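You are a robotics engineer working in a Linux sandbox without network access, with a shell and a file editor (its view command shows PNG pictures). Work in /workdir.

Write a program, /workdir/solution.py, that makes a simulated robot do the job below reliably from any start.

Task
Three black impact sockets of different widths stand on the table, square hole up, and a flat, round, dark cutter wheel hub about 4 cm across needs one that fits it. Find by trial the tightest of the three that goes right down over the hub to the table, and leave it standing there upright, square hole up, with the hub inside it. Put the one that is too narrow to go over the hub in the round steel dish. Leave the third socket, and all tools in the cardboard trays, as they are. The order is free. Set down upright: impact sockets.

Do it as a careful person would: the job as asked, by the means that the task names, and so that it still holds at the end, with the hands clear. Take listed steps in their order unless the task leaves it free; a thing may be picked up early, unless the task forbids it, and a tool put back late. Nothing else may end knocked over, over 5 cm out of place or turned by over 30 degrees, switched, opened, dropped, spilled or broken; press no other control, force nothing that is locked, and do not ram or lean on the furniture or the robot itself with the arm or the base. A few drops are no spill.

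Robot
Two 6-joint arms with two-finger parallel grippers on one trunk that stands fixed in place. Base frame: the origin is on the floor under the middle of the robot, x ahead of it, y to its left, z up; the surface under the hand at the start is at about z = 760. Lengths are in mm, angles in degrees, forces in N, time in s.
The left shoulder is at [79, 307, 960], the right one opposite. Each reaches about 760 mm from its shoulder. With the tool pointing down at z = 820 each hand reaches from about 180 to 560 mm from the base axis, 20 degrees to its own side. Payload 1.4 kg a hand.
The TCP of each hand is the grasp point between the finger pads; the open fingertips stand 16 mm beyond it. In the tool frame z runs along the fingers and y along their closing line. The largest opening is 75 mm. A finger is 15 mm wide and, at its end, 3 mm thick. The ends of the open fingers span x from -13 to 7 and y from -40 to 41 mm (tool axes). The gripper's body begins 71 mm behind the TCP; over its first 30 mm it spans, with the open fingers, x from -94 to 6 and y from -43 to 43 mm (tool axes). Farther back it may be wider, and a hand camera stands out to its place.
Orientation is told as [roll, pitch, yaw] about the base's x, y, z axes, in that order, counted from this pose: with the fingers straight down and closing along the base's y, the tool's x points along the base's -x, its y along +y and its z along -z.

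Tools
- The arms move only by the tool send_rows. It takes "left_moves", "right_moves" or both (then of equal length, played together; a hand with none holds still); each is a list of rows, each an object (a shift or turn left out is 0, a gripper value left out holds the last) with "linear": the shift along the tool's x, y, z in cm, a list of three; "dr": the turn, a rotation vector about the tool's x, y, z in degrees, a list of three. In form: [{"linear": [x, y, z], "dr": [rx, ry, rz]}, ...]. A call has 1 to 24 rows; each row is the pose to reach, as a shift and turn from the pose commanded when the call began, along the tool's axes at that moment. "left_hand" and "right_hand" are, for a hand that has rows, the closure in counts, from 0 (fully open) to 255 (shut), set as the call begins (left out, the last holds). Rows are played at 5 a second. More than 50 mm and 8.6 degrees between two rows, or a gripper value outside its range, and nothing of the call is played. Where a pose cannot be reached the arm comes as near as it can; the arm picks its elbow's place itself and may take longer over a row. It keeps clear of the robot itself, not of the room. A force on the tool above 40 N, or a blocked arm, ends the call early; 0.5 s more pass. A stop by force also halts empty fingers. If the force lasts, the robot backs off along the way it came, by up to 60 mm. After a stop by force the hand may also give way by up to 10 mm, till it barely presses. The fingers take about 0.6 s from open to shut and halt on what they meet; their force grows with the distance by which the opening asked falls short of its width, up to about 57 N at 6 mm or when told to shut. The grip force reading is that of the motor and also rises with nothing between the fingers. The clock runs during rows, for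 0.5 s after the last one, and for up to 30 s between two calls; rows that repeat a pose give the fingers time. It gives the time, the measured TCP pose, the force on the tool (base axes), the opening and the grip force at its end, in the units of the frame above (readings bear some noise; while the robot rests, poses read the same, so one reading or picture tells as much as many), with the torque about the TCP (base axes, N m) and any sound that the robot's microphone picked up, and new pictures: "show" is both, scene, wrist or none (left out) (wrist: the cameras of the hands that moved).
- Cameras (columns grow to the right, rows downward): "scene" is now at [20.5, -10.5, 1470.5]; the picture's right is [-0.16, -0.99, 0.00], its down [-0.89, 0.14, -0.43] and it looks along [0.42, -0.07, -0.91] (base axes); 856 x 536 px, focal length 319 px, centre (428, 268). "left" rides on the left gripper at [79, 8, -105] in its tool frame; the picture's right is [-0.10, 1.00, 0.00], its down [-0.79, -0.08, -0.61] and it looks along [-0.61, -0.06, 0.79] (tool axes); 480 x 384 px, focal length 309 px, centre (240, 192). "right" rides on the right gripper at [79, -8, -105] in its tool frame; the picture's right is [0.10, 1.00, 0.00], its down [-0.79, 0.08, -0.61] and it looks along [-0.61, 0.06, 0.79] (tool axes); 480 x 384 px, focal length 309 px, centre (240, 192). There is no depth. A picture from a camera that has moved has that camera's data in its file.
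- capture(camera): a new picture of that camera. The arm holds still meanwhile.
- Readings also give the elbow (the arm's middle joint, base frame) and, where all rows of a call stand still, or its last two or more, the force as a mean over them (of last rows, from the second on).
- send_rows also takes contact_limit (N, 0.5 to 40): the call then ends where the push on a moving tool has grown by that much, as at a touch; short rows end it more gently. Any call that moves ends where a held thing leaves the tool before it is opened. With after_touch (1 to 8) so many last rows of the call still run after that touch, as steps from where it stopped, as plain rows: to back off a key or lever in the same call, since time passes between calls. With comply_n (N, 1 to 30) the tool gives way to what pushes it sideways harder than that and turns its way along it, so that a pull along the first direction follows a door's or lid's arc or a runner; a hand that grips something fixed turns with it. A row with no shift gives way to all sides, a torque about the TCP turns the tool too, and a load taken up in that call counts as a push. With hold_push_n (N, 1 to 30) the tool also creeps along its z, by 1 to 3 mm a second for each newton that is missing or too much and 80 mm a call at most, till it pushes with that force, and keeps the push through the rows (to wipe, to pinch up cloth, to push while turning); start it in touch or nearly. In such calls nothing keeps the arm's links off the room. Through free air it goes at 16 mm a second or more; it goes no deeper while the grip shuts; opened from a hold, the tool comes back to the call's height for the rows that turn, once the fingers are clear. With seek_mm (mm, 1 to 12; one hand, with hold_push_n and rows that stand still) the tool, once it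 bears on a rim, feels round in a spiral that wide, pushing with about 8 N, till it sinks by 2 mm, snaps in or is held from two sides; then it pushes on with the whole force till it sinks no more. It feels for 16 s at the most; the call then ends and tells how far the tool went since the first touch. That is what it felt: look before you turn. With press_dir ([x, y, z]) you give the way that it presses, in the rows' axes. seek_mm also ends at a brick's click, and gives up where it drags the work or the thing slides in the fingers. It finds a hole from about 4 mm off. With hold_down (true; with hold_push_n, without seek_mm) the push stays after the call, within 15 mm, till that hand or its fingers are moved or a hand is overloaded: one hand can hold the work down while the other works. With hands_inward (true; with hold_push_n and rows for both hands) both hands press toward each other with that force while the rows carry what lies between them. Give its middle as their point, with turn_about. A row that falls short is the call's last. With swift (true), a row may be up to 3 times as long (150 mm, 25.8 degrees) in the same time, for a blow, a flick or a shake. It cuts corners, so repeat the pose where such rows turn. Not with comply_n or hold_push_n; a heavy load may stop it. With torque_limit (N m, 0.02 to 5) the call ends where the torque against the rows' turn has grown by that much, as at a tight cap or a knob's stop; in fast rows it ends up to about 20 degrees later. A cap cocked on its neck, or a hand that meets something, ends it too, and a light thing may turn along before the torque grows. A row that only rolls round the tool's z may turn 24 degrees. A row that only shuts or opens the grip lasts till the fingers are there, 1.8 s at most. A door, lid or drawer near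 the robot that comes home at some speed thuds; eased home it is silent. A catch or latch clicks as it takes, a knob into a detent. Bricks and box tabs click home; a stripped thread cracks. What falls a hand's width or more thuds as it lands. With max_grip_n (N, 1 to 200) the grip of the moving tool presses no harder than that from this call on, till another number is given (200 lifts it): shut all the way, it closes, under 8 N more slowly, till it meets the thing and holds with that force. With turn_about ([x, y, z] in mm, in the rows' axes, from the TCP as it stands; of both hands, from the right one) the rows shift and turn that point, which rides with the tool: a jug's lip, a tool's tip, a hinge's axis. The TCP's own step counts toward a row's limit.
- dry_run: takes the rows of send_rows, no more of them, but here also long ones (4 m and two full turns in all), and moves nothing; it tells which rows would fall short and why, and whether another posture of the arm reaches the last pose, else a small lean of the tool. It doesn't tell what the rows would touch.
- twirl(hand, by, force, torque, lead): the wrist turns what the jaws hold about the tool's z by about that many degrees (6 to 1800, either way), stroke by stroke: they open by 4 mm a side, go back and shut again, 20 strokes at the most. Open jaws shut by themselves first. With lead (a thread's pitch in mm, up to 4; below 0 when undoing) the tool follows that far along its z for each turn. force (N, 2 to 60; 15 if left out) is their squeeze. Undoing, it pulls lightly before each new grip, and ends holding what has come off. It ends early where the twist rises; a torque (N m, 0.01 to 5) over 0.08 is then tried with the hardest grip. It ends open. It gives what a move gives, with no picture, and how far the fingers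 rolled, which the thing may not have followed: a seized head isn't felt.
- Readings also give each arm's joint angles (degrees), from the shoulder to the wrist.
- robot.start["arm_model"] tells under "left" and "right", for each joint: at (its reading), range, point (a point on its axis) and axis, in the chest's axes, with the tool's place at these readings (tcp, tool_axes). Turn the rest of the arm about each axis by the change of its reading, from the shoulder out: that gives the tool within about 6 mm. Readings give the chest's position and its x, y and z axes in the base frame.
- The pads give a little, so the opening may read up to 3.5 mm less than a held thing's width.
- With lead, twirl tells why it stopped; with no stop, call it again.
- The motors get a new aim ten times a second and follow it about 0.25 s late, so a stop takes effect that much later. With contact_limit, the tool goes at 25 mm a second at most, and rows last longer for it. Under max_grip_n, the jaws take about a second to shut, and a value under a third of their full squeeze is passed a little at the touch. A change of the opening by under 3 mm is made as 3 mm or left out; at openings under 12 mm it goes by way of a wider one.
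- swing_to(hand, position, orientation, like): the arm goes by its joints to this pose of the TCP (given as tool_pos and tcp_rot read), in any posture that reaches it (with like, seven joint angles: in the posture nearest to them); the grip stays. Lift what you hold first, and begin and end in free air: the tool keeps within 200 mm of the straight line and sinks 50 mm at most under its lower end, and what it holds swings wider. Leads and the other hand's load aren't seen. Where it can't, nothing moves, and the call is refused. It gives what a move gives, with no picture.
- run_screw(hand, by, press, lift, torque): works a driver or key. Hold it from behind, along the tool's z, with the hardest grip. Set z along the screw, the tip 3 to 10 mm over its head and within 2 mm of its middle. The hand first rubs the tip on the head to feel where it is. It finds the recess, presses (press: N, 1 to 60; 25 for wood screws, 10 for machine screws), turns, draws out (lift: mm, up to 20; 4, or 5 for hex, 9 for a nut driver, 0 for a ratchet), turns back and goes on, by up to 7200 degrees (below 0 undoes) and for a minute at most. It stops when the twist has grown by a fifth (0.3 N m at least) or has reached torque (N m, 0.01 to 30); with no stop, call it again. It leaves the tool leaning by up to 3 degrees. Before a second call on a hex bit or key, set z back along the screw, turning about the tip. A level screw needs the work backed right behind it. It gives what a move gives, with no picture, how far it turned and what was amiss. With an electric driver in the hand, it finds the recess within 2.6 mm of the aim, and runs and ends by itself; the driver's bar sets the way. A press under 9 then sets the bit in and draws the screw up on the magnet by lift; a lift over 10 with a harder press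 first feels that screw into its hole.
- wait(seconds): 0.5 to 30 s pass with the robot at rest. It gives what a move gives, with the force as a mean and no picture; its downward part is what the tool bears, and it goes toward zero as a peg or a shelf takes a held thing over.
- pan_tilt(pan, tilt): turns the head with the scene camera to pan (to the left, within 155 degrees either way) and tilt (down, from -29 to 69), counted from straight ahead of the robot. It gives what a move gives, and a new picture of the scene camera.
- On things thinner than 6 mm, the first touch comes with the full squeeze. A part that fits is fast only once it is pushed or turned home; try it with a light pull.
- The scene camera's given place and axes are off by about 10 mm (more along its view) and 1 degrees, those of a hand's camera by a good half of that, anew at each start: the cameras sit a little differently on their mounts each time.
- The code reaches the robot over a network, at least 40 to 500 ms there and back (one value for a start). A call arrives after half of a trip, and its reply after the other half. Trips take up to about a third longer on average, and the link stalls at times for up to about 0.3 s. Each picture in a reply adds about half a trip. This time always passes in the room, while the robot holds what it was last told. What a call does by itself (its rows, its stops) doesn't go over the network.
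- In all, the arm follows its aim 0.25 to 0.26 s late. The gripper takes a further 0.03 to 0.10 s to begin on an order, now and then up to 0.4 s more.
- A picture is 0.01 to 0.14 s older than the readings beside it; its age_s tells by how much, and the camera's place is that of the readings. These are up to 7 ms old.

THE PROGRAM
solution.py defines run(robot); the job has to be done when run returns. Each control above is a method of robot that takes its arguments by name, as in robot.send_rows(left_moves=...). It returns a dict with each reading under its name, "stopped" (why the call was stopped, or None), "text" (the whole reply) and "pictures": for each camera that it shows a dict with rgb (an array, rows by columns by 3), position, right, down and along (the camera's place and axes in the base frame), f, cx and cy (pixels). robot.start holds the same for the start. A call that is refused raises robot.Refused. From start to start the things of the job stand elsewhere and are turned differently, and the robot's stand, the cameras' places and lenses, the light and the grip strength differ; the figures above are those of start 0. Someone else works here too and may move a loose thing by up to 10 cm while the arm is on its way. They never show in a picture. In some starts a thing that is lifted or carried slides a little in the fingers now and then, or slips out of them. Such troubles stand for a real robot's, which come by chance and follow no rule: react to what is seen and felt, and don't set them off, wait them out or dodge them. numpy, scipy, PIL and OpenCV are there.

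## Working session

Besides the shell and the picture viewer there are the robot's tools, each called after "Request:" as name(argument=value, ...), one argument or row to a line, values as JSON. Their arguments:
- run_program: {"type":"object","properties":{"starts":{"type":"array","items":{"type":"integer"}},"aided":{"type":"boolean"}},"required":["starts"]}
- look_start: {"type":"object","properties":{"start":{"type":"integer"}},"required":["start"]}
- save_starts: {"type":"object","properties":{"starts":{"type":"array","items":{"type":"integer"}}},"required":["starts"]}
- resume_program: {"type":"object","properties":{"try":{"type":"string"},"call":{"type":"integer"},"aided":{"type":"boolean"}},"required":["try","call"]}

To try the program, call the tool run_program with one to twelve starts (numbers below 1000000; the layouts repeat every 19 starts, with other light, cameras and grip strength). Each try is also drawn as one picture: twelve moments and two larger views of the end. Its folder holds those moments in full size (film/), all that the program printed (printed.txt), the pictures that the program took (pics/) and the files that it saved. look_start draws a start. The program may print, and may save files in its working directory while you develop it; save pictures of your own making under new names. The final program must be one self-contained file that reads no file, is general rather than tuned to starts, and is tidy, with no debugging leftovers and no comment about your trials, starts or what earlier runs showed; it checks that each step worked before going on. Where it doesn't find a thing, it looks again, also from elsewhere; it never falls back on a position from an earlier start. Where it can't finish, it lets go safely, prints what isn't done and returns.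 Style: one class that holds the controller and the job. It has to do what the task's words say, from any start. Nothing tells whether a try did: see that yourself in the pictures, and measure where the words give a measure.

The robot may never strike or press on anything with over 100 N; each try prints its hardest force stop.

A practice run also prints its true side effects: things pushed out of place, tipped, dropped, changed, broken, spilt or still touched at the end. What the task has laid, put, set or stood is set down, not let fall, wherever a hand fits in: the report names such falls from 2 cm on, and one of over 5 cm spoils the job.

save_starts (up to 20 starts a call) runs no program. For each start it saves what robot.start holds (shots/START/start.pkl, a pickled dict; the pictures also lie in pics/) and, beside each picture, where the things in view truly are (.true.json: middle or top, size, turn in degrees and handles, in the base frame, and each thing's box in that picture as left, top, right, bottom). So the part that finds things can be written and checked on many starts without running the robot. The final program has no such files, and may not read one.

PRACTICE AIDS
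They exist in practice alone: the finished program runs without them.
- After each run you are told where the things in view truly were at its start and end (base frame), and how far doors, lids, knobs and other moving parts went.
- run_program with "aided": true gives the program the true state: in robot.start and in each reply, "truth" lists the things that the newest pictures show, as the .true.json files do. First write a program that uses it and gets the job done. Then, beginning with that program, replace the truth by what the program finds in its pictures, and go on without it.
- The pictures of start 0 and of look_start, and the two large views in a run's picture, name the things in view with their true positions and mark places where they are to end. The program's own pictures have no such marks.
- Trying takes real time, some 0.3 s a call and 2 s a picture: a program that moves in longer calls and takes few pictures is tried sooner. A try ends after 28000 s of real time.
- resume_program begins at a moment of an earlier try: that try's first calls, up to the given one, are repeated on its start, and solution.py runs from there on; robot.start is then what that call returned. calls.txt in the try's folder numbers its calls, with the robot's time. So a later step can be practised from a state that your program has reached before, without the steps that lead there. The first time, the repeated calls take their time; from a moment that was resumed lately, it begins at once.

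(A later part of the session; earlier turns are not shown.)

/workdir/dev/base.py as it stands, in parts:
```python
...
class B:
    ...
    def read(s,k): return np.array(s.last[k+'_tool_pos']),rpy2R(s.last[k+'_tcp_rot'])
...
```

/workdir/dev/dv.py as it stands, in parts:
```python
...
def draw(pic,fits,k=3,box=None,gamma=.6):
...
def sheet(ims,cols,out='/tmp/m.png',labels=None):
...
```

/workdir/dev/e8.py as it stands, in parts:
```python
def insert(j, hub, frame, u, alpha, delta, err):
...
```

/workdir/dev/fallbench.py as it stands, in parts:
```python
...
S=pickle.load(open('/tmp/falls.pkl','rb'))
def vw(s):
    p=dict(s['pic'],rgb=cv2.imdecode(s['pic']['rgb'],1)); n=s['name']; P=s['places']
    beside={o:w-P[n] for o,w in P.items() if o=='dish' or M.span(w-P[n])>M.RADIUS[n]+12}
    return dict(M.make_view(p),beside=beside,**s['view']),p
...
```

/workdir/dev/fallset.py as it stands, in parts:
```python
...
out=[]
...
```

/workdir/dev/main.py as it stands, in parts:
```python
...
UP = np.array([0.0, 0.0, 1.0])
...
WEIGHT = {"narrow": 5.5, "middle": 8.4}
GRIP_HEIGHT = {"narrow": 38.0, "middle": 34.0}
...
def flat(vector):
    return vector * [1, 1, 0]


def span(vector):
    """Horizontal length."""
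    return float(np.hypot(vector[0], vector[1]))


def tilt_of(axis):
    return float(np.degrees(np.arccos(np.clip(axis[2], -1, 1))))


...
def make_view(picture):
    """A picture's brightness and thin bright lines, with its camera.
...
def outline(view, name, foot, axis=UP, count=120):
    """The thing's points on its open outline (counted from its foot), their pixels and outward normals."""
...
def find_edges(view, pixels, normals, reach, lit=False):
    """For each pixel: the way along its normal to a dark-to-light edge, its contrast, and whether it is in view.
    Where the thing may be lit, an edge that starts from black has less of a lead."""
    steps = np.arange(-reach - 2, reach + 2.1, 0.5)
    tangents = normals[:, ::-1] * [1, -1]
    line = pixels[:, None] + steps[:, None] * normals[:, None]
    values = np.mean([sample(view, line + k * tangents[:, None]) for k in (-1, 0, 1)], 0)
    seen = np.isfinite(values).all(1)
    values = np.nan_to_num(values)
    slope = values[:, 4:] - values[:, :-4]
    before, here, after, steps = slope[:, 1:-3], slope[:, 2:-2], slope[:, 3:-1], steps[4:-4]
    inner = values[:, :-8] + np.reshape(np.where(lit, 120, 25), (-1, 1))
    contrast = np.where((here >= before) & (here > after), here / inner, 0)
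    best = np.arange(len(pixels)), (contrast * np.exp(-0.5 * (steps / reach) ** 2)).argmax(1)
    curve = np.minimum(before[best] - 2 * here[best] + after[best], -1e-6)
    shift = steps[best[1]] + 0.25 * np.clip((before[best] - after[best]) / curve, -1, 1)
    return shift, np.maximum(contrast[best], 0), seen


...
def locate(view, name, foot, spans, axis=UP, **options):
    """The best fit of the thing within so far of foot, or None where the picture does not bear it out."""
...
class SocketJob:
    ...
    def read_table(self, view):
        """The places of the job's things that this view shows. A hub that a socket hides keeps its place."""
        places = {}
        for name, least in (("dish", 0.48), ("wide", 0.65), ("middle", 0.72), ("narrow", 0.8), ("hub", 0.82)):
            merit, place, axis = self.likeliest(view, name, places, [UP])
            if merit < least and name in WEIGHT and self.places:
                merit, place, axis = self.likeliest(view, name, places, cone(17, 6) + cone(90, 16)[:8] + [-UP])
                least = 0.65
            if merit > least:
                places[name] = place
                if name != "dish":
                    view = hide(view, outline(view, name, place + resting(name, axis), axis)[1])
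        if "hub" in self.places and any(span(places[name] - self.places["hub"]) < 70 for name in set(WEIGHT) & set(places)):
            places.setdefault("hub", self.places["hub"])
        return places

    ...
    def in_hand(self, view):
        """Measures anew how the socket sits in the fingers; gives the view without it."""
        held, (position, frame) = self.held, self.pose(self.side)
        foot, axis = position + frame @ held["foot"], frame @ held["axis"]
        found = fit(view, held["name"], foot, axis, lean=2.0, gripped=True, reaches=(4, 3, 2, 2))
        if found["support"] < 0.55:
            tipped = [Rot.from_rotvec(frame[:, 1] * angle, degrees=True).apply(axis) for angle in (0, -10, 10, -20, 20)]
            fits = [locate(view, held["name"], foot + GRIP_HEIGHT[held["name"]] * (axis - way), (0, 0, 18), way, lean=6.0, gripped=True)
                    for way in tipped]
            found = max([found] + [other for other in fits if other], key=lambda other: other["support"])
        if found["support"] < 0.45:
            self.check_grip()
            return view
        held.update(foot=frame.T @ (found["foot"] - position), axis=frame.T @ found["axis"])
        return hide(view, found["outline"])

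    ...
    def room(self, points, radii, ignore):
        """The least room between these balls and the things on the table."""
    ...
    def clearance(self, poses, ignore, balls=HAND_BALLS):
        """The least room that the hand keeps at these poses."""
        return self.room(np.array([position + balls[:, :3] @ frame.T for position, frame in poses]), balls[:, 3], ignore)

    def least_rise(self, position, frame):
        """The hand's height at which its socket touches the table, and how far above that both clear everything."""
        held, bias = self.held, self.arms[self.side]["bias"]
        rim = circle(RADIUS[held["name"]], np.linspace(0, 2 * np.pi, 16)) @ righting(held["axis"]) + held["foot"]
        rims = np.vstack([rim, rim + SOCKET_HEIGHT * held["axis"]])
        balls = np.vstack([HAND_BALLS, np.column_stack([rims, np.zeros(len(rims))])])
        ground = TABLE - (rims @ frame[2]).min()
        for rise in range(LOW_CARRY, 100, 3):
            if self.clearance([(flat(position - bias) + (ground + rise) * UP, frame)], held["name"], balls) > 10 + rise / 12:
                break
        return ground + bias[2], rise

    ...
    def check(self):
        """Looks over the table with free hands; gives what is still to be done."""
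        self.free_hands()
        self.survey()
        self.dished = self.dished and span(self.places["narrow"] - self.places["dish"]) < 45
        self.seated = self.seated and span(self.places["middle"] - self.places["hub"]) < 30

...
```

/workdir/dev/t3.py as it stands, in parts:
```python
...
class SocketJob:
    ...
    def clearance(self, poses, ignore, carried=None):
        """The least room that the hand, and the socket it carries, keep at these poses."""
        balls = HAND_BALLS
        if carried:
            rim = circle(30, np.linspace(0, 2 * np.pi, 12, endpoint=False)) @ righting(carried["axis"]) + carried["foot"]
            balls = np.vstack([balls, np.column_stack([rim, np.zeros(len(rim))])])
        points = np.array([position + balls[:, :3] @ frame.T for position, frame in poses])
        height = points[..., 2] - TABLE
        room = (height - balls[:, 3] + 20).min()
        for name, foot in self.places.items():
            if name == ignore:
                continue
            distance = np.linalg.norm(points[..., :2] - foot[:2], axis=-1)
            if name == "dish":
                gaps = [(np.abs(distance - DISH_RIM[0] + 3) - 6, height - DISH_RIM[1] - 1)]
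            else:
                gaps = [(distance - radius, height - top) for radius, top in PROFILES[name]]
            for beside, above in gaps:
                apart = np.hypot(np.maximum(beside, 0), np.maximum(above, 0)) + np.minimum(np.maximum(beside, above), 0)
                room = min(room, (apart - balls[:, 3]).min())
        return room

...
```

```bash
cd /workdir; cat dev/dv.py; cat dev/show.py; cat dev/fallshow.py; cat dev/fallbench.py; cat dev/fallset.py
```

```text
import pickle,numpy as np,sys,cv2,glob
sys.path.insert(0,'/workdir/dev')
from PIL import Image
np.set_printoptions(suppress=True,linewidth=200,precision=2)
NAMES={'narrow':'loose impact','middle':'large impact','wide':'giant impact','hub':'cutter wheel','dish':'steel parts'}
H={'narrow':56,'middle':56,'wide':84,'hub':14,'dish':42}
def truth(r,n):
    for o in r.get('truth') or []:
        if o['name'].startswith(NAMES[n]) and 'centre' in o: return np.array(o['centre'])-[0,0,H[n]/2],o
    return None,None
def draw(pic,fits,k=3,box=None,gamma=.6):
    a=(255*(np.array(pic['rgb'])/255.)**gamma).astype('uint8')
    if box is None:
        P=np.vstack([f['outline'] for f in fits]); c=((P.min(0)+P.max(0))/2).astype(int); h=int(200/k)
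        x0=int(np.clip(c[0]-h,0,a.shape[1]-2*h));y0=int(np.clip(c[1]-h,0,a.shape[0]-2*h)); box=(x0,y0,x0+2*h,y0+2*h)
    a=cv2.resize(a[box[1]:box[3],box[0]:box[2]],None,fx=k,fy=k,interpolation=cv2.INTER_CUBIC)
    for f in fits:
        z,px,n,sh,res,ag,seen,w=f['dbg']
        for p,g,s in zip(px,ag,seen):
            q=((p-box[:2]+.5)*k-.5)
            cv2.circle(a,(int(round(q[0])),int(round(q[1]))),1,(0,255,0) if g else (255,0,0) if s else (0,100,255),-1)
    return a
def sheet(ims,cols,out='/tmp/m.png',labels=None):
    h=max(i.shape[0] for i in ims);w=max(i.shape[1] for i in ims)
    W=np.zeros((h*((len(ims)+cols-1)//cols),w*cols,3),'uint8')
    for j,i in enumerate(ims):
        i=i.copy()
        if labels: cv2.putText(i,labels[j],(3,14),0,.45,(255,255,0),1)
        W[j//cols*h:j//cols*h+i.shape[0],j%cols*w:j%cols*w+i.shape[1]]=i
    Image.fromarray(W).save(out)
# usage: show.py run cols scale idx... ; shows logged pictures by log index
import sys; sys.path.insert(0,'/workdir/dev')
from dv import *
run=glob.glob('/workdir/runs/'+sys.argv[1])[0]; L=pickle.load(open(run+'/log.pkl','rb')); cols=int(sys.argv[2]); k=float(sys.argv[3])
ims=[];lab=[]
idx=[]
for a in sys.argv[4:]:
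    if '-' in a: x,y=map(int,a.split('-')); idx+=[i for i in range(x,min(y+1,len(L))) if L[i][1].get('pictures')]
    else: idx.append(int(a))
for i in idx:
    for c,p in L[i][1]['pictures'].items():
        a=(255*(np.array(p['rgb'])/255.)**.6).astype('uint8'); ims.append(cv2.resize(a,None,fx=k,fy=k,interpolation=cv2.INTER_AREA if k<1 else cv2.INTER_CUBIC)); lab.append('%d %s'%(i,L[i][0][-30:]))
sheet(ims,cols,labels=lab)
import sys; sys.path.insert(0,'/workdir/dev')
from fallbench import *
R={k:res for k,res,t in pickle.load(open('/tmp/fallres.pkl','rb'))}
ims=[];lab=[]
for a in sys.argv[1:]:
    k=int(a); s=S[k]; v,p=vw(s); n=s['name']
    fits=[f for f in R[k][0] if abs(M.tilt_of(f['axis'])-s['tilt'])<25] or R[k][0]
    f=max(fits,key=lambda f:f['match'])
    pts,px,nm=M.outline(v,n,f['foot'],f['axis']); sh,c,seen=M.find_edges(v,px,nm,2)
    f=dict(f,dbg=(0,px,nm,sh,0,(abs(sh)<.9)&(c>.15)&seen,seen,0)); ims.append(draw(p,[f],k=4 if s['first'] else 2)); lab.append(a)
sheet(ims,4,labels=lab)
import sys; sys.path.insert(0,'/workdir/dev')
from dv import *; import main as M, time
from multiprocessing import Pool
cv2.setNumThreads(1)
S=pickle.load(open('/tmp/falls.pkl','rb'))
def vw(s):
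    p=dict(s['pic'],rgb=cv2.imdecode(s['pic']['rgb'],1)); n=s['name']; P=s['places']
    beside={o:w-P[n] for o,w in P.items() if o=='dish' or M.span(w-P[n])>M.RADIUS[n]+12}
    return dict(M.make_view(p),beside=beside,**s['view']),p
def allfits(s):
    v,p=vw(s); n=s['name']; P=s['places']; place=M.flat(s['true'])+(774 if s['true'][2]>768 and n=='narrow' else 760)*M.UP
    out=[]
    for ax in [M.UP]+(M.FALLEN if s['first'] else []):
        foot=place+M.resting(n,ax); f=M.locate(v,n,foot,(30,30,40) if s['first'] else (28,28,20),ax,lean=8.0 if s['first'] else 4.0)
        if f and np.linalg.norm(f['foot']-foot)<58: out.append(dict(f,d=f['foot']-M.resting(n,f['axis'])-place))
    return out
def one(k):
    s=S[k]; t=time.time(); return k,[allfits(s)],time.time()-t
if __name__=='__main__':
    ks=[k for k,s in enumerate(S) if eval(sys.argv[1])]
    R=Pool(2).map(one,ks,1); pickle.dump(R,open('/tmp/fallres.pkl','wb'))
# all hand-camera sightings of fallen sockets, and a share of upright first looks, with the scene's places
import sys; sys.path.insert(0,'/workdir/dev')
from dv import *; import re
out=[]
for run in sorted(glob.glob('/workdir/runs/0[2-9]*')):
    if run[-11:].lstrip('/') < '022': continue
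    try: L=pickle.load(open(run+'/log.pkl','rb')); notes=open(run+'/notes.txt').read().split('\n')
    except Exception: continue
    T={}; surveys={}; got={}
    for l in notes:
        m=re.match(r'\s*(\d+)\s+\S+ survey (.*)',l)
        if m: surveys[int(m.group(1))]=eval(m.group(2),{'nan':np.nan})
        m=re.match(r'\s*(\d+)\s+\S+\s+(locate|first \w+|EXC \S+ RuntimeError\(.the) (narrow|middle)',l)
        if m: got[int(m.group(1))]=m.group(3)
    places=None; seen=[]
    for i,(t,r) in enumerate(L):
        for n in NAMES:
            p,o=truth(r,n)
            if p is not None: T[n]=(p,o.get('tilt',0),o)
        if i in surveys and len(T)==5: places={n:T[n][0]+surveys[i][n] for n in T}
        if 'view' not in r or r.get('held') or i not in got or 'pick' not in t or places is None: continue
        n=got[i]; first='first_look' in t
        near=np.linalg.norm((T[n][0]-T['dish'][0])[:2])<135
        if T[n][1]<5 and not first and not near: continue
        key=np.r_[r['view']['eye'],T[n][0]]
        if any(np.abs(key-k).max()<6 for k in seen): continue
        seen.append(key)
        p=list(r['pictures'].values())[0]; p=dict(p,rgb=cv2.imencode('.png',np.array(p['rgb']))[1])
        out.append(dict(run=run.split('/')[-1],i=i,name=n,first=first,near=near,pic=p,view=r['view'],places=dict(places),true=T[n][0],tilt=T[n][1],o=T[n][2]))
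pickle.dump(out,open('/tmp/falls.pkl','wb')); print(len(out),sum(o['tilt']>5 for o in out),sum(o['tilt']>5 and o['first'] for o in out))
print([o['o'] for o in out if 80<o['tilt']<100][0])
```

```bash
cd /workdir; cat > /tmp/t1.py <<'EOF'
import sys; sys.path.insert(0,'/workdir/dev')
from dv import *; import main as M
L=pickle.load(open('/workdir/runs/040_start4/log.pkl','rb'))
P={'narrow':np.array([557,-156,760.]),'dish':np.array([498,-253,760.]),'hub':np.array([489,-5,760.])}
ims=[]
for i in (14,18,24,30):
    r=L[i][1]; p=r['pictures']['right']; v=dict(M.make_view(p),beside={o:w-P['narrow'] for o,w in P.items() if o!='narrow'},**r['view'])
    for lean in (8.,1.):
        f=M.locate(v,'narrow',np.array([570,-150,755.]),(30,30,40),M.UP,lean=lean)
        if f is None: print('none'); continue
        print(i,lean,f['foot'],f['axis']*57.3,f['support'],f['match'])
        pts,px,nm=M.outline(v,'narrow',f['foot'],f['axis']); sh,c,seen=M.find_edges(v,px,nm,2)
        f=dict(f,dbg=(0,px,nm,sh,0,(abs(sh)<.9)&(c>.15)&seen,seen,0)); ims.append(draw(p,[f],k=3 if i<20 else 1.6 ))
sheet(ims,4)
EOF
python /tmp/t1.py
```

```text
14 8.0 [ 561.78 -161.95  753.2 ] [ 9.87 14.12 54.65] 0.8108108108108109 0.5893605293187872
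14 1.0 [ 567.49 -152.71  750.91] [ 1.11 -0.05 57.29] 0.9701492537313433 0.8566421501226091
18 8.0 [ 563.68 -158.58  755.91] [ 6.69 10.28 55.97] 0.782608695652174 0.5310372107445559
none
24 8.0 [ 564.51 -153.94  757.98] [ 4.8   6.66 56.71] 0.7580645161290323 0.4757948198542532
none
30 8.0 [ 566.1  -151.16  766.99] [ 2.99  4.73 57.03] 0.8 0.6715736565779967
30 1.0 [ 567.53 -148.19  755.62] [ 0.45 -0.17 57.3 ] 0.7090909090909091 0.5220503830311695
```

View /tmp/m.png

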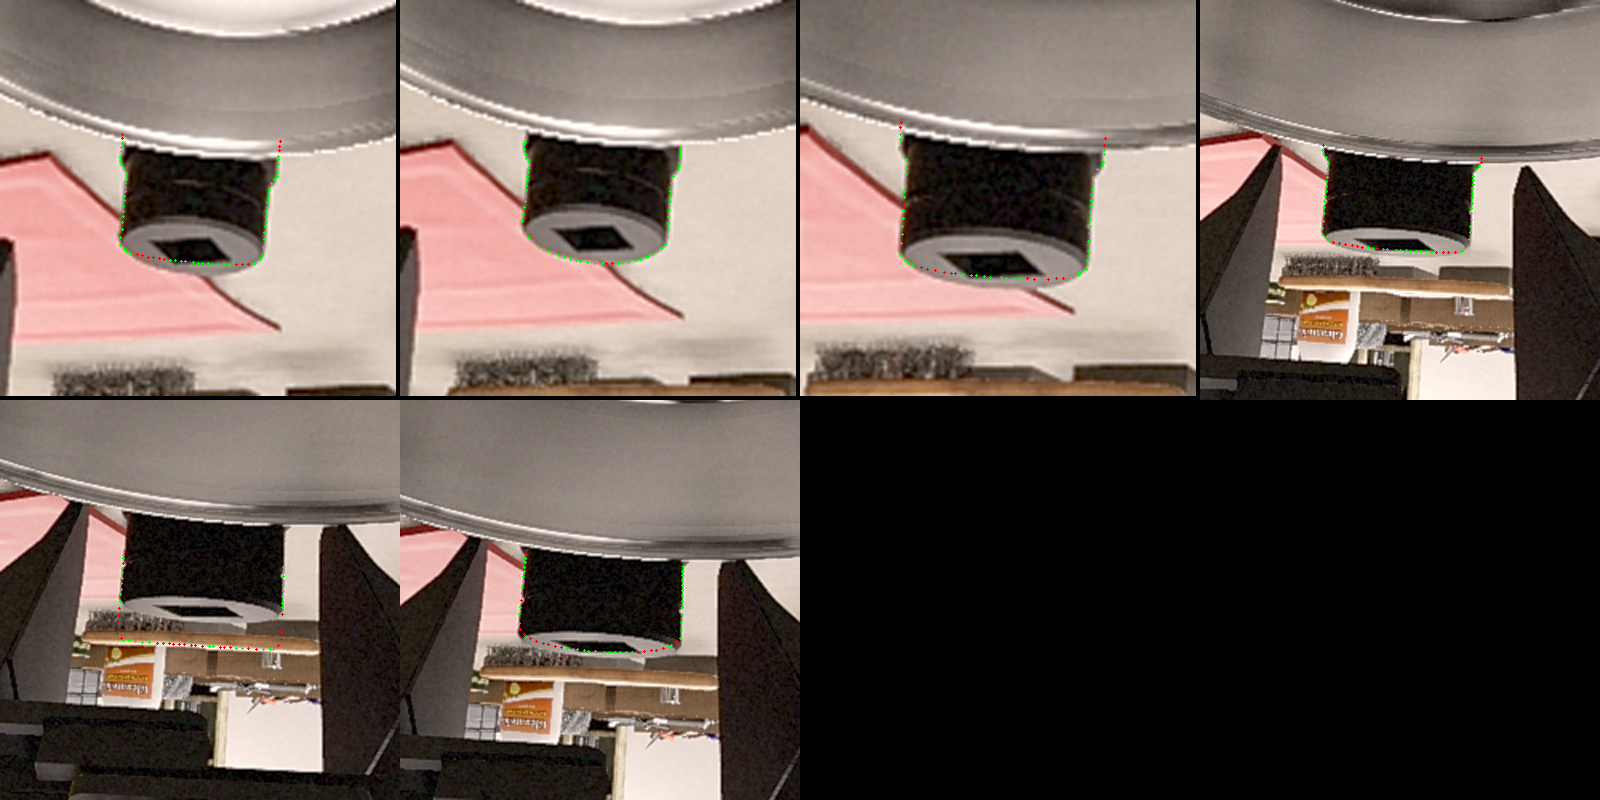

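```bash
cd /workdir; cat dev/fallrep.py; export OMP_NUM_THREADS=1; python dev/fallset.py | head -1; cat > dev/upbench.py <<'EOF'
import sys; sys.path.insert(0,'/workdir/dev')
from fallbench import *
LE=[8.,4.,2.,1.]
def up(k):
    s=S[k]; v,p=vw(s); n=s['name']; place=M.flat(s['true'])+(774 if s['true'][2]>768 and n=='narrow' else 760)*M.UP; out=[]
    for lean in LE:
        f=M.locate(v,n,place,(30,30,40) if s['first'] else (28,28,20),M.UP,lean=lean)
        out.append((np.nan,)*3 if f is None else (M.tilt_of(f['axis']),f['match'],np.linalg.norm(f['foot']-place)))
    return k,out
if __name__=='__main__':
    ks=[k for k,s in enumerate(S) if eval(sys.argv[1])]
    R=Pool(2).map(up,ks,1); A=np.array([o for k,o in R])
    print(len(ks),'none',np.isnan(A[...,0]).sum(0),'tilt>9',(A[...,0]>9).sum(0),'match',np.nanmean(A[...,1],0),'m<.78',(A[...,1]<.78).sum(0))
    for k,o in R:
        o=np.array(o)
        if np.isnan(o).any() or np.ptp(o[:,0])>2 or o[:,0].max()>9: print(k,S[k]['run'],S[k]['i'],S[k]['first'],' | '.join('%4.1f %.2f %2.0f'%tuple(x) for x in o))
EOF
time python dev/upbench.py "s['tilt']<5 and s['near']"
```

```text
import sys; sys.path.insert(0,'/workdir/dev')
from fallbench import *
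for k,res,t in pickle.load(open('/tmp/fallres.pkl','rb')):
    s=S[k]; line='%3d %s %3d %s %3d '%(k,s['run'],s['i'],s['name'][0],s['tilt'])
    for fits in res:
        fits=sorted(fits,key=lambda f:-f['match'])
        if not fits: line+='| %-42s'%'none'; continue
        b=fits[0]; o=[f for f in fits if f['axis']@b['axis']<.8]
        line+='| t%3d h%4d m%.2f s%.2f n%3d d%2d next %.2f '%(M.tilt_of(b['axis']),np.degrees(np.arctan2(b['axis'][1],b['axis'][0])),b['match'],b['support'],b['agreed'],np.linalg.norm(b['d']),o[0]['match'] if o else 0)
    print(line)
368 182 76
86 none [0 0 2 4] tilt>9 [8 6 0 0] match [0.75 0.75 0.76 0.77] m<.78 [47 45 42 39]
123 036_start4 129 True  4.3 0.71 12 |  4.0 0.72 11 |  2.3 0.72 11 |  1.2 0.67 11
126 036_start4 139 False  3.3 0.60  7 |  2.9 0.60  7 |  2.2 0.59  7 |  1.2 0.58  6
234 039_start11 136 True 14.6 0.58 11 | 10.2 0.55 10 |  2.9 0.50 14 |  2.6 0.89 11
241 039_start12 116 True 12.3 0.59  3 |  3.5 0.94  9 |  3.2 0.93  8 |  2.3 0.84  8
246 039_start12 217 True 12.1 0.59  5 |  9.2 0.54  5 |  2.7 0.47  9 |  1.0 0.42  9
248 039_start12 336 True  6.4 0.86 29 |  6.0 0.86 29 |  5.1 0.85 29 |  3.7 0.78 28
307 039_start4 42 True 15.7 0.57 10 | 13.5 0.55  9 |  1.7 0.91  7 |  1.2 0.89  8
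314 039_start4 142 True  3.3 0.92 10 |  3.1 0.91 10 |  2.3 0.91 10 |  1.2 0.85 10
342 040_start4 14 True 17.6 0.59 12 |  2.6 0.89  9 |  1.9 0.88  9 |  1.1 0.86  9
343 040_start4 18 False 12.4 0.53  8 | 11.2 0.52  7 |  1.6 0.46  8 |  nan nan nan
344 040_start4 21 False 11.5 0.50  5 | 10.6 0.50  5 |  nan nan nan |  nan nan nan
345 040_start4 24 False  8.6 0.52  3 |  7.7 0.45  3 |  5.2 0.45  3 |  nan nan nan
346 040_start4 27 False 10.5 0.41  4 |  9.8 0.40  3 |  nan nan nan |  nan nan nan
347 040_start4 30 False  6.5 0.65  7 |  6.6 0.65  7 |  5.2 0.60  7 |  0.4 0.51  7
real	0m26.874s
user	0m52.074s
sys	0m0.437s
```

```bash
cd /workdir; export OMP_NUM_THREADS=1; python - <<'EOF'
s=open('dev/main.py').read()
s=s.replace("""    inner = values[:, :-8] + np.reshape(np.where(lit, 120, 25), (-1, 1))
    contrast = np.where((here >= before) & (here > after), here / inner, 0)
""","""    scale = np.where(np.reshape(lit, (-1, 1)), 12000 / (values[:, 8:] + 1), values[:, :-8] + 25)
    contrast = np.where((here >= before) & (here > after), here / scale, 0)
""")
open('dev/main.py','w').write(s)
EOF
time python dev/upbench.py "s['tilt']<5 and s['near']"
```

```text
86 none [0 0 0 0] tilt>9 [0 0 0 0] match [0.78 0.78 0.78 0.78] m<.78 [39 39 39 38]
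123 036_start4 129 True  4.3 0.71 12 |  4.0 0.72 11 |  2.3 0.72 11 |  1.2 0.67 11
126 036_start4 139 False  3.3 0.59  7 |  2.9 0.59  7 |  2.2 0.57  7 |  1.2 0.56  6
248 039_start12 336 True  6.4 0.86 29 |  6.0 0.86 29 |  5.1 0.85 29 |  3.7 0.78 28
314 039_start4 142 True  3.4 0.92 10 |  3.1 0.92 10 |  2.4 0.91 10 |  1.3 0.87 10
345 040_start4 24 False  8.5 0.50  3 |  8.1 0.49  3 |  7.1 0.51  3 |  1.5 0.87  4
347 040_start4 30 False  5.8 0.67  7 |  6.8 0.66  7 |  6.4 0.65  7 |  0.5 0.51  6
real	0m28.456s
user	0m55.231s
sys	0m0.442s
```

```bash
cd /workdir; export OMP_NUM_THREADS=1; time python dev/fallbench.py "s['first']"; python dev/fallrep.py > /tmp/rep.txt; python - <<'EOF'
import re
n=0;bad=0
for l in open('/tmp/rep.txt'):
    n+=1
    t=int(l.split()[4]); m=re.search(r't\s*(\d+) h\s*(-?\d+) m(\S+) s(\S+) n\s*(\d+) d\s*(\d+) next (\S+)',l)
    if not m or abs(int(m.group(1))-t)>9 or float(m.group(3))<0.68 or float(m.group(3))-float(m.group(7))<0.05: print(l.rstrip()); bad+=1
print(n,bad)
EOF
cat dev/trackbench2.py; ls /tmp/*.pkl
```

```text
 46 027_start46 683 n   0 | t  0 h 142 m0.67 s0.87 n 74 d32 next 0.00
 47 027_start46 716 n   0 | none
 48 027_start46 740 n   0 | t 94 h   0 m0.43 s0.63 n 74 d48 next 0.43
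 49 027_start46 769 n   0 | none
 60 031_start14  98 n  92 | t 81 h 103 m0.90 s0.98 n 95 d48 next 0.70
 66 031_start14 186 n   0 | t 11 h-173 m0.95 s1.00 n 86 d40 next 0.52
 73 032_start46  36 m  20 | t107 h 155 m0.55 s0.85 n 78 d31 next 0.52
 98 034_start7  90 n  94 | t 88 h -57 m0.65 s0.76 n 58 d12 next 0.63
 99 034_start7 107 n  94 | t 92 h 121 m0.62 s0.76 n 60 d11 next 0.60
112 035_start7  11 n  94 | t 93 h 122 m0.65 s0.84 n 56 d14 next 0.64
131 036_start8 150 n   0 | t  2 h  54 m0.67 s0.90 n 79 d14 next 0.48
177 037_start6 265 n  94 | t 91 h  11 m0.66 s0.92 n 81 d16 next 0.57
178 037_start6 287 n  94 | t108 h  15 m0.63 s0.87 n 78 d26 next 0.63
241 039_start12 116 n   0 | t175 h 134 m0.95 s1.00 n 57 d34 next 0.95
246 039_start12 217 n   0 | t175 h 131 m0.94 s1.00 n 58 d35 next 0.94
303 039_start2 864 m  90 | t 91 h -30 m0.45 s0.66 n 71 d46 next 0.00
304 039_start2 886 m  90 | t104 h  -6 m0.46 s0.69 n 75 d61 next 0.00
198 17
import sys; sys.path.insert(0,'/workdir/dev')
from dv import *; import main as M, time
S=[s for s in pickle.load(open('/tmp/hubs.pkl','rb')) if s['kind']!='find_hub']
S=S[::int(sys.argv[2])]; sig=np.array(eval(sys.argv[1]))
def old(v,hub):
    f=M.fit(v,'hub',hub,lean=1.5,rise=1.0,reaches=(7,5,3,2,2))
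    if not M.credible(f): f=M.locate(v,'hub',hub,(0,0,0),lean=1.5,rise=1.0)
    return f if f and abs(f['foot'][2]-hub[2])<4.5 else None
def multi(rise,offs,lim,key):
    def g(v,hub):
        ray=(hub-v['eye'])/(hub-v['eye'])[2]
        first=M.fit(v,'hub',hub,lean=1.5,rise=1.0,reaches=(7,5,3,2,2))
        if not M.credible(first): first=M.locate(v,'hub',hub,(0,0,0),lean=1.5,rise=1.0) or first
        ray=(first['foot']-v['eye'])/(first['foot']-v['eye'])[2]
        fs=[first]+[M.fit(v,'hub',first['foot']+o*ray,lean=1.5,rise=rise,reaches=(4,3,2,2)) for o in offs]
        f=max(fs,key=key)
        return f if M.credible(f) and abs(f['foot'][2]-hub[2])<lim else None
    return g
def loc(z,rise,lim):
    def g(v,hub):
        f=M.locate(v,'hub',hub,(0,0,z),lean=1.5,rise=rise)
        return f if f and abs(f['foot'][2]-hub[2])<lim else None
    return g
A=lambda f:f['agreed']*f['support']**2
Mt=lambda f:f['match']
MA=lambda f:f['match']*f['agreed']
meth={'old':old,'loc 7.5 2':loc(7.5,2,11),'loc 5 4':loc(5,4,11),'multi2 M':multi(2,(-6,-3,0,3,6),11,Mt),'multi2 MA':multi(2,(-6,-3,0,3,6),11,MA),'multi5 MA':multi(5,(-5,0,5),11,MA)}
V=[]
for s in S:
    p=dict(s['pic'],rgb=cv2.imdecode(s['pic']['rgb'],1)); v=dict(M.make_view(p),**s['view']); h=s['held']; pos,fr=s['pose']
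    V.append(M.hide(v,M.outline(v,h['name'],pos+fr@h['foot'],fr@h['axis'])[1]))
for name,g in meth.items():
    D=[];none=0;t=time.time()
    for k,(s,v) in enumerate(zip(S,V)):
        hub=s['hub']+np.random.RandomState(k).randn(3)*sig; f=g(v,hub)
        w=M.unit(M.flat(s['hub']-v['eye'])); B=np.array([w,np.cross(M.UP,w),M.UP])
        if f: D.append(B@(f['foot']+14*(f['axis']-M.UP)-s['hub']))
        else: none+=1
    D=np.array(D); print('%-10s none %d/%d'%(name,none,len(S)),'mean',D.mean(0),'sd',D.std(0),'>4: %d >7: %d'%tuple((np.hypot(D[:,0],D[:,1])>x).sum() for x in(4,7)),'%.2fs'%((time.time()-t)/len(S)))
/tmp/cal.pkl
/tmp/fallres.pkl
/tmp/fallres0.pkl
/tmp/falls.pkl
/tmp/hubs.pkl
/tmp/indish.pkl
/tmp/sightref.pkl
/tmp/sights.pkl
/tmp/tips.pkl
real	7m54.622s
user	14m56.551s
sys	0m44.092s
```

```bash
cd /workdir; export OMP_NUM_THREADS=1; sed -e "s/^meth=.*/meth={'loc 7.5 2':loc(7.5,2,11)}/" dev/trackbench2.py > /tmp/tb.py; python /tmp/tb.py "[2,2,3]" 2 & sed -e "s/import main as M/import main_v6 as M/" /tmp/tb.py > /tmp/tb6.py; python /tmp/tb6.py "[2,2,3]" 2 | sed 's/^/v6 /'; wait
```

```text
v6 loc 7.5 2  none 1/121 mean [-1.04 -0.12 -0.25] sd [0.88 0.86 0.58] >4: 1 >7: 0 0.04s
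loc 7.5 2  none 1/121 mean [-1.04 -0.12 -0.25] sd [0.88 0.86 0.58] >4: 1 >7: 0 0.04s
```

```bash
cd /workdir; awk 'length>120{print FILENAME":"NR": "length}' dev/main.py; python -m pyflakes dev/main.py 2>&1 | head; python - <<'EOF'
s=open('/workdir/dev/main.py').read()
def rep(a,b):
    global s
    assert s.count(a)==1,a
    s=s.replace(a,b)
rep('''        if "hub" in self.places and any(span(places[name] - self.places["hub"]) < 70 for name in set(WEIGHT) & set(places)):
            places.setdefault("hub", self.places["hub"])
''','''        for name in set(WEIGHT) & set(places):
            if "hub" in self.places and span(places[name] - self.places["hub"]) < 70:
                places.setdefault("hub", self.places["hub"])
''')
rep('''            tipped = [Rot.from_rotvec(frame[:, 1] * angle, degrees=True).apply(axis) for angle in (0, -10, 10, -20, 20)]
            fits = [locate(view, held["name"], foot + GRIP_HEIGHT[held["name"]] * (axis - way), (0, 0, 18), way, lean=6.0, gripped=True)
                    for way in tipped]
''','''            grip = GRIP_HEIGHT[held["name"]]
            fits = [locate(view, held["name"], foot + grip * (axis - way), (0, 0, 18), way, lean=6.0, gripped=True)
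                    for way in Rot.from_rotvec(np.outer((0, -10, 10, -20, 20), frame[:, 1]), degrees=True).apply(axis)]
''')
rep('''        return self.room(np.array([position + balls[:, :3] @ frame.T for position, frame in poses]), balls[:, 3], ignore)
''','''        points = np.array([position + balls[:, :3] @ frame.T for position, frame in poses])
        return self.room(points, balls[:, 3], ignore)
''')
rep('''            if self.clearance([(flat(position - bias) + (ground + rise) * UP, frame)], held["name"], balls) > 10 + rise / 12:
''','''            raised = flat(position - bias) + (ground + rise) * UP, frame
            if self.clearance([raised], held["name"], balls) > 10 + rise / 12:
''')
rep('"""Looks over the table with free hands; gives what is still to be done."""','"""Looks over the table with free hands, and sees whether what was done still holds."""')
open('/workdir/dev/main.py','w').write(s)
EOF
awk 'length>120{print FILENAME":"NR": "length}' dev/main.py; cat dev/main.py dev/wrap.py > solution.py
```

```text
dev/main.py:575: 124
dev/main.py:601: 136
dev/main.py:636: 121
dev/main.py:646: 125
python3.13: No module named pyflakes
```

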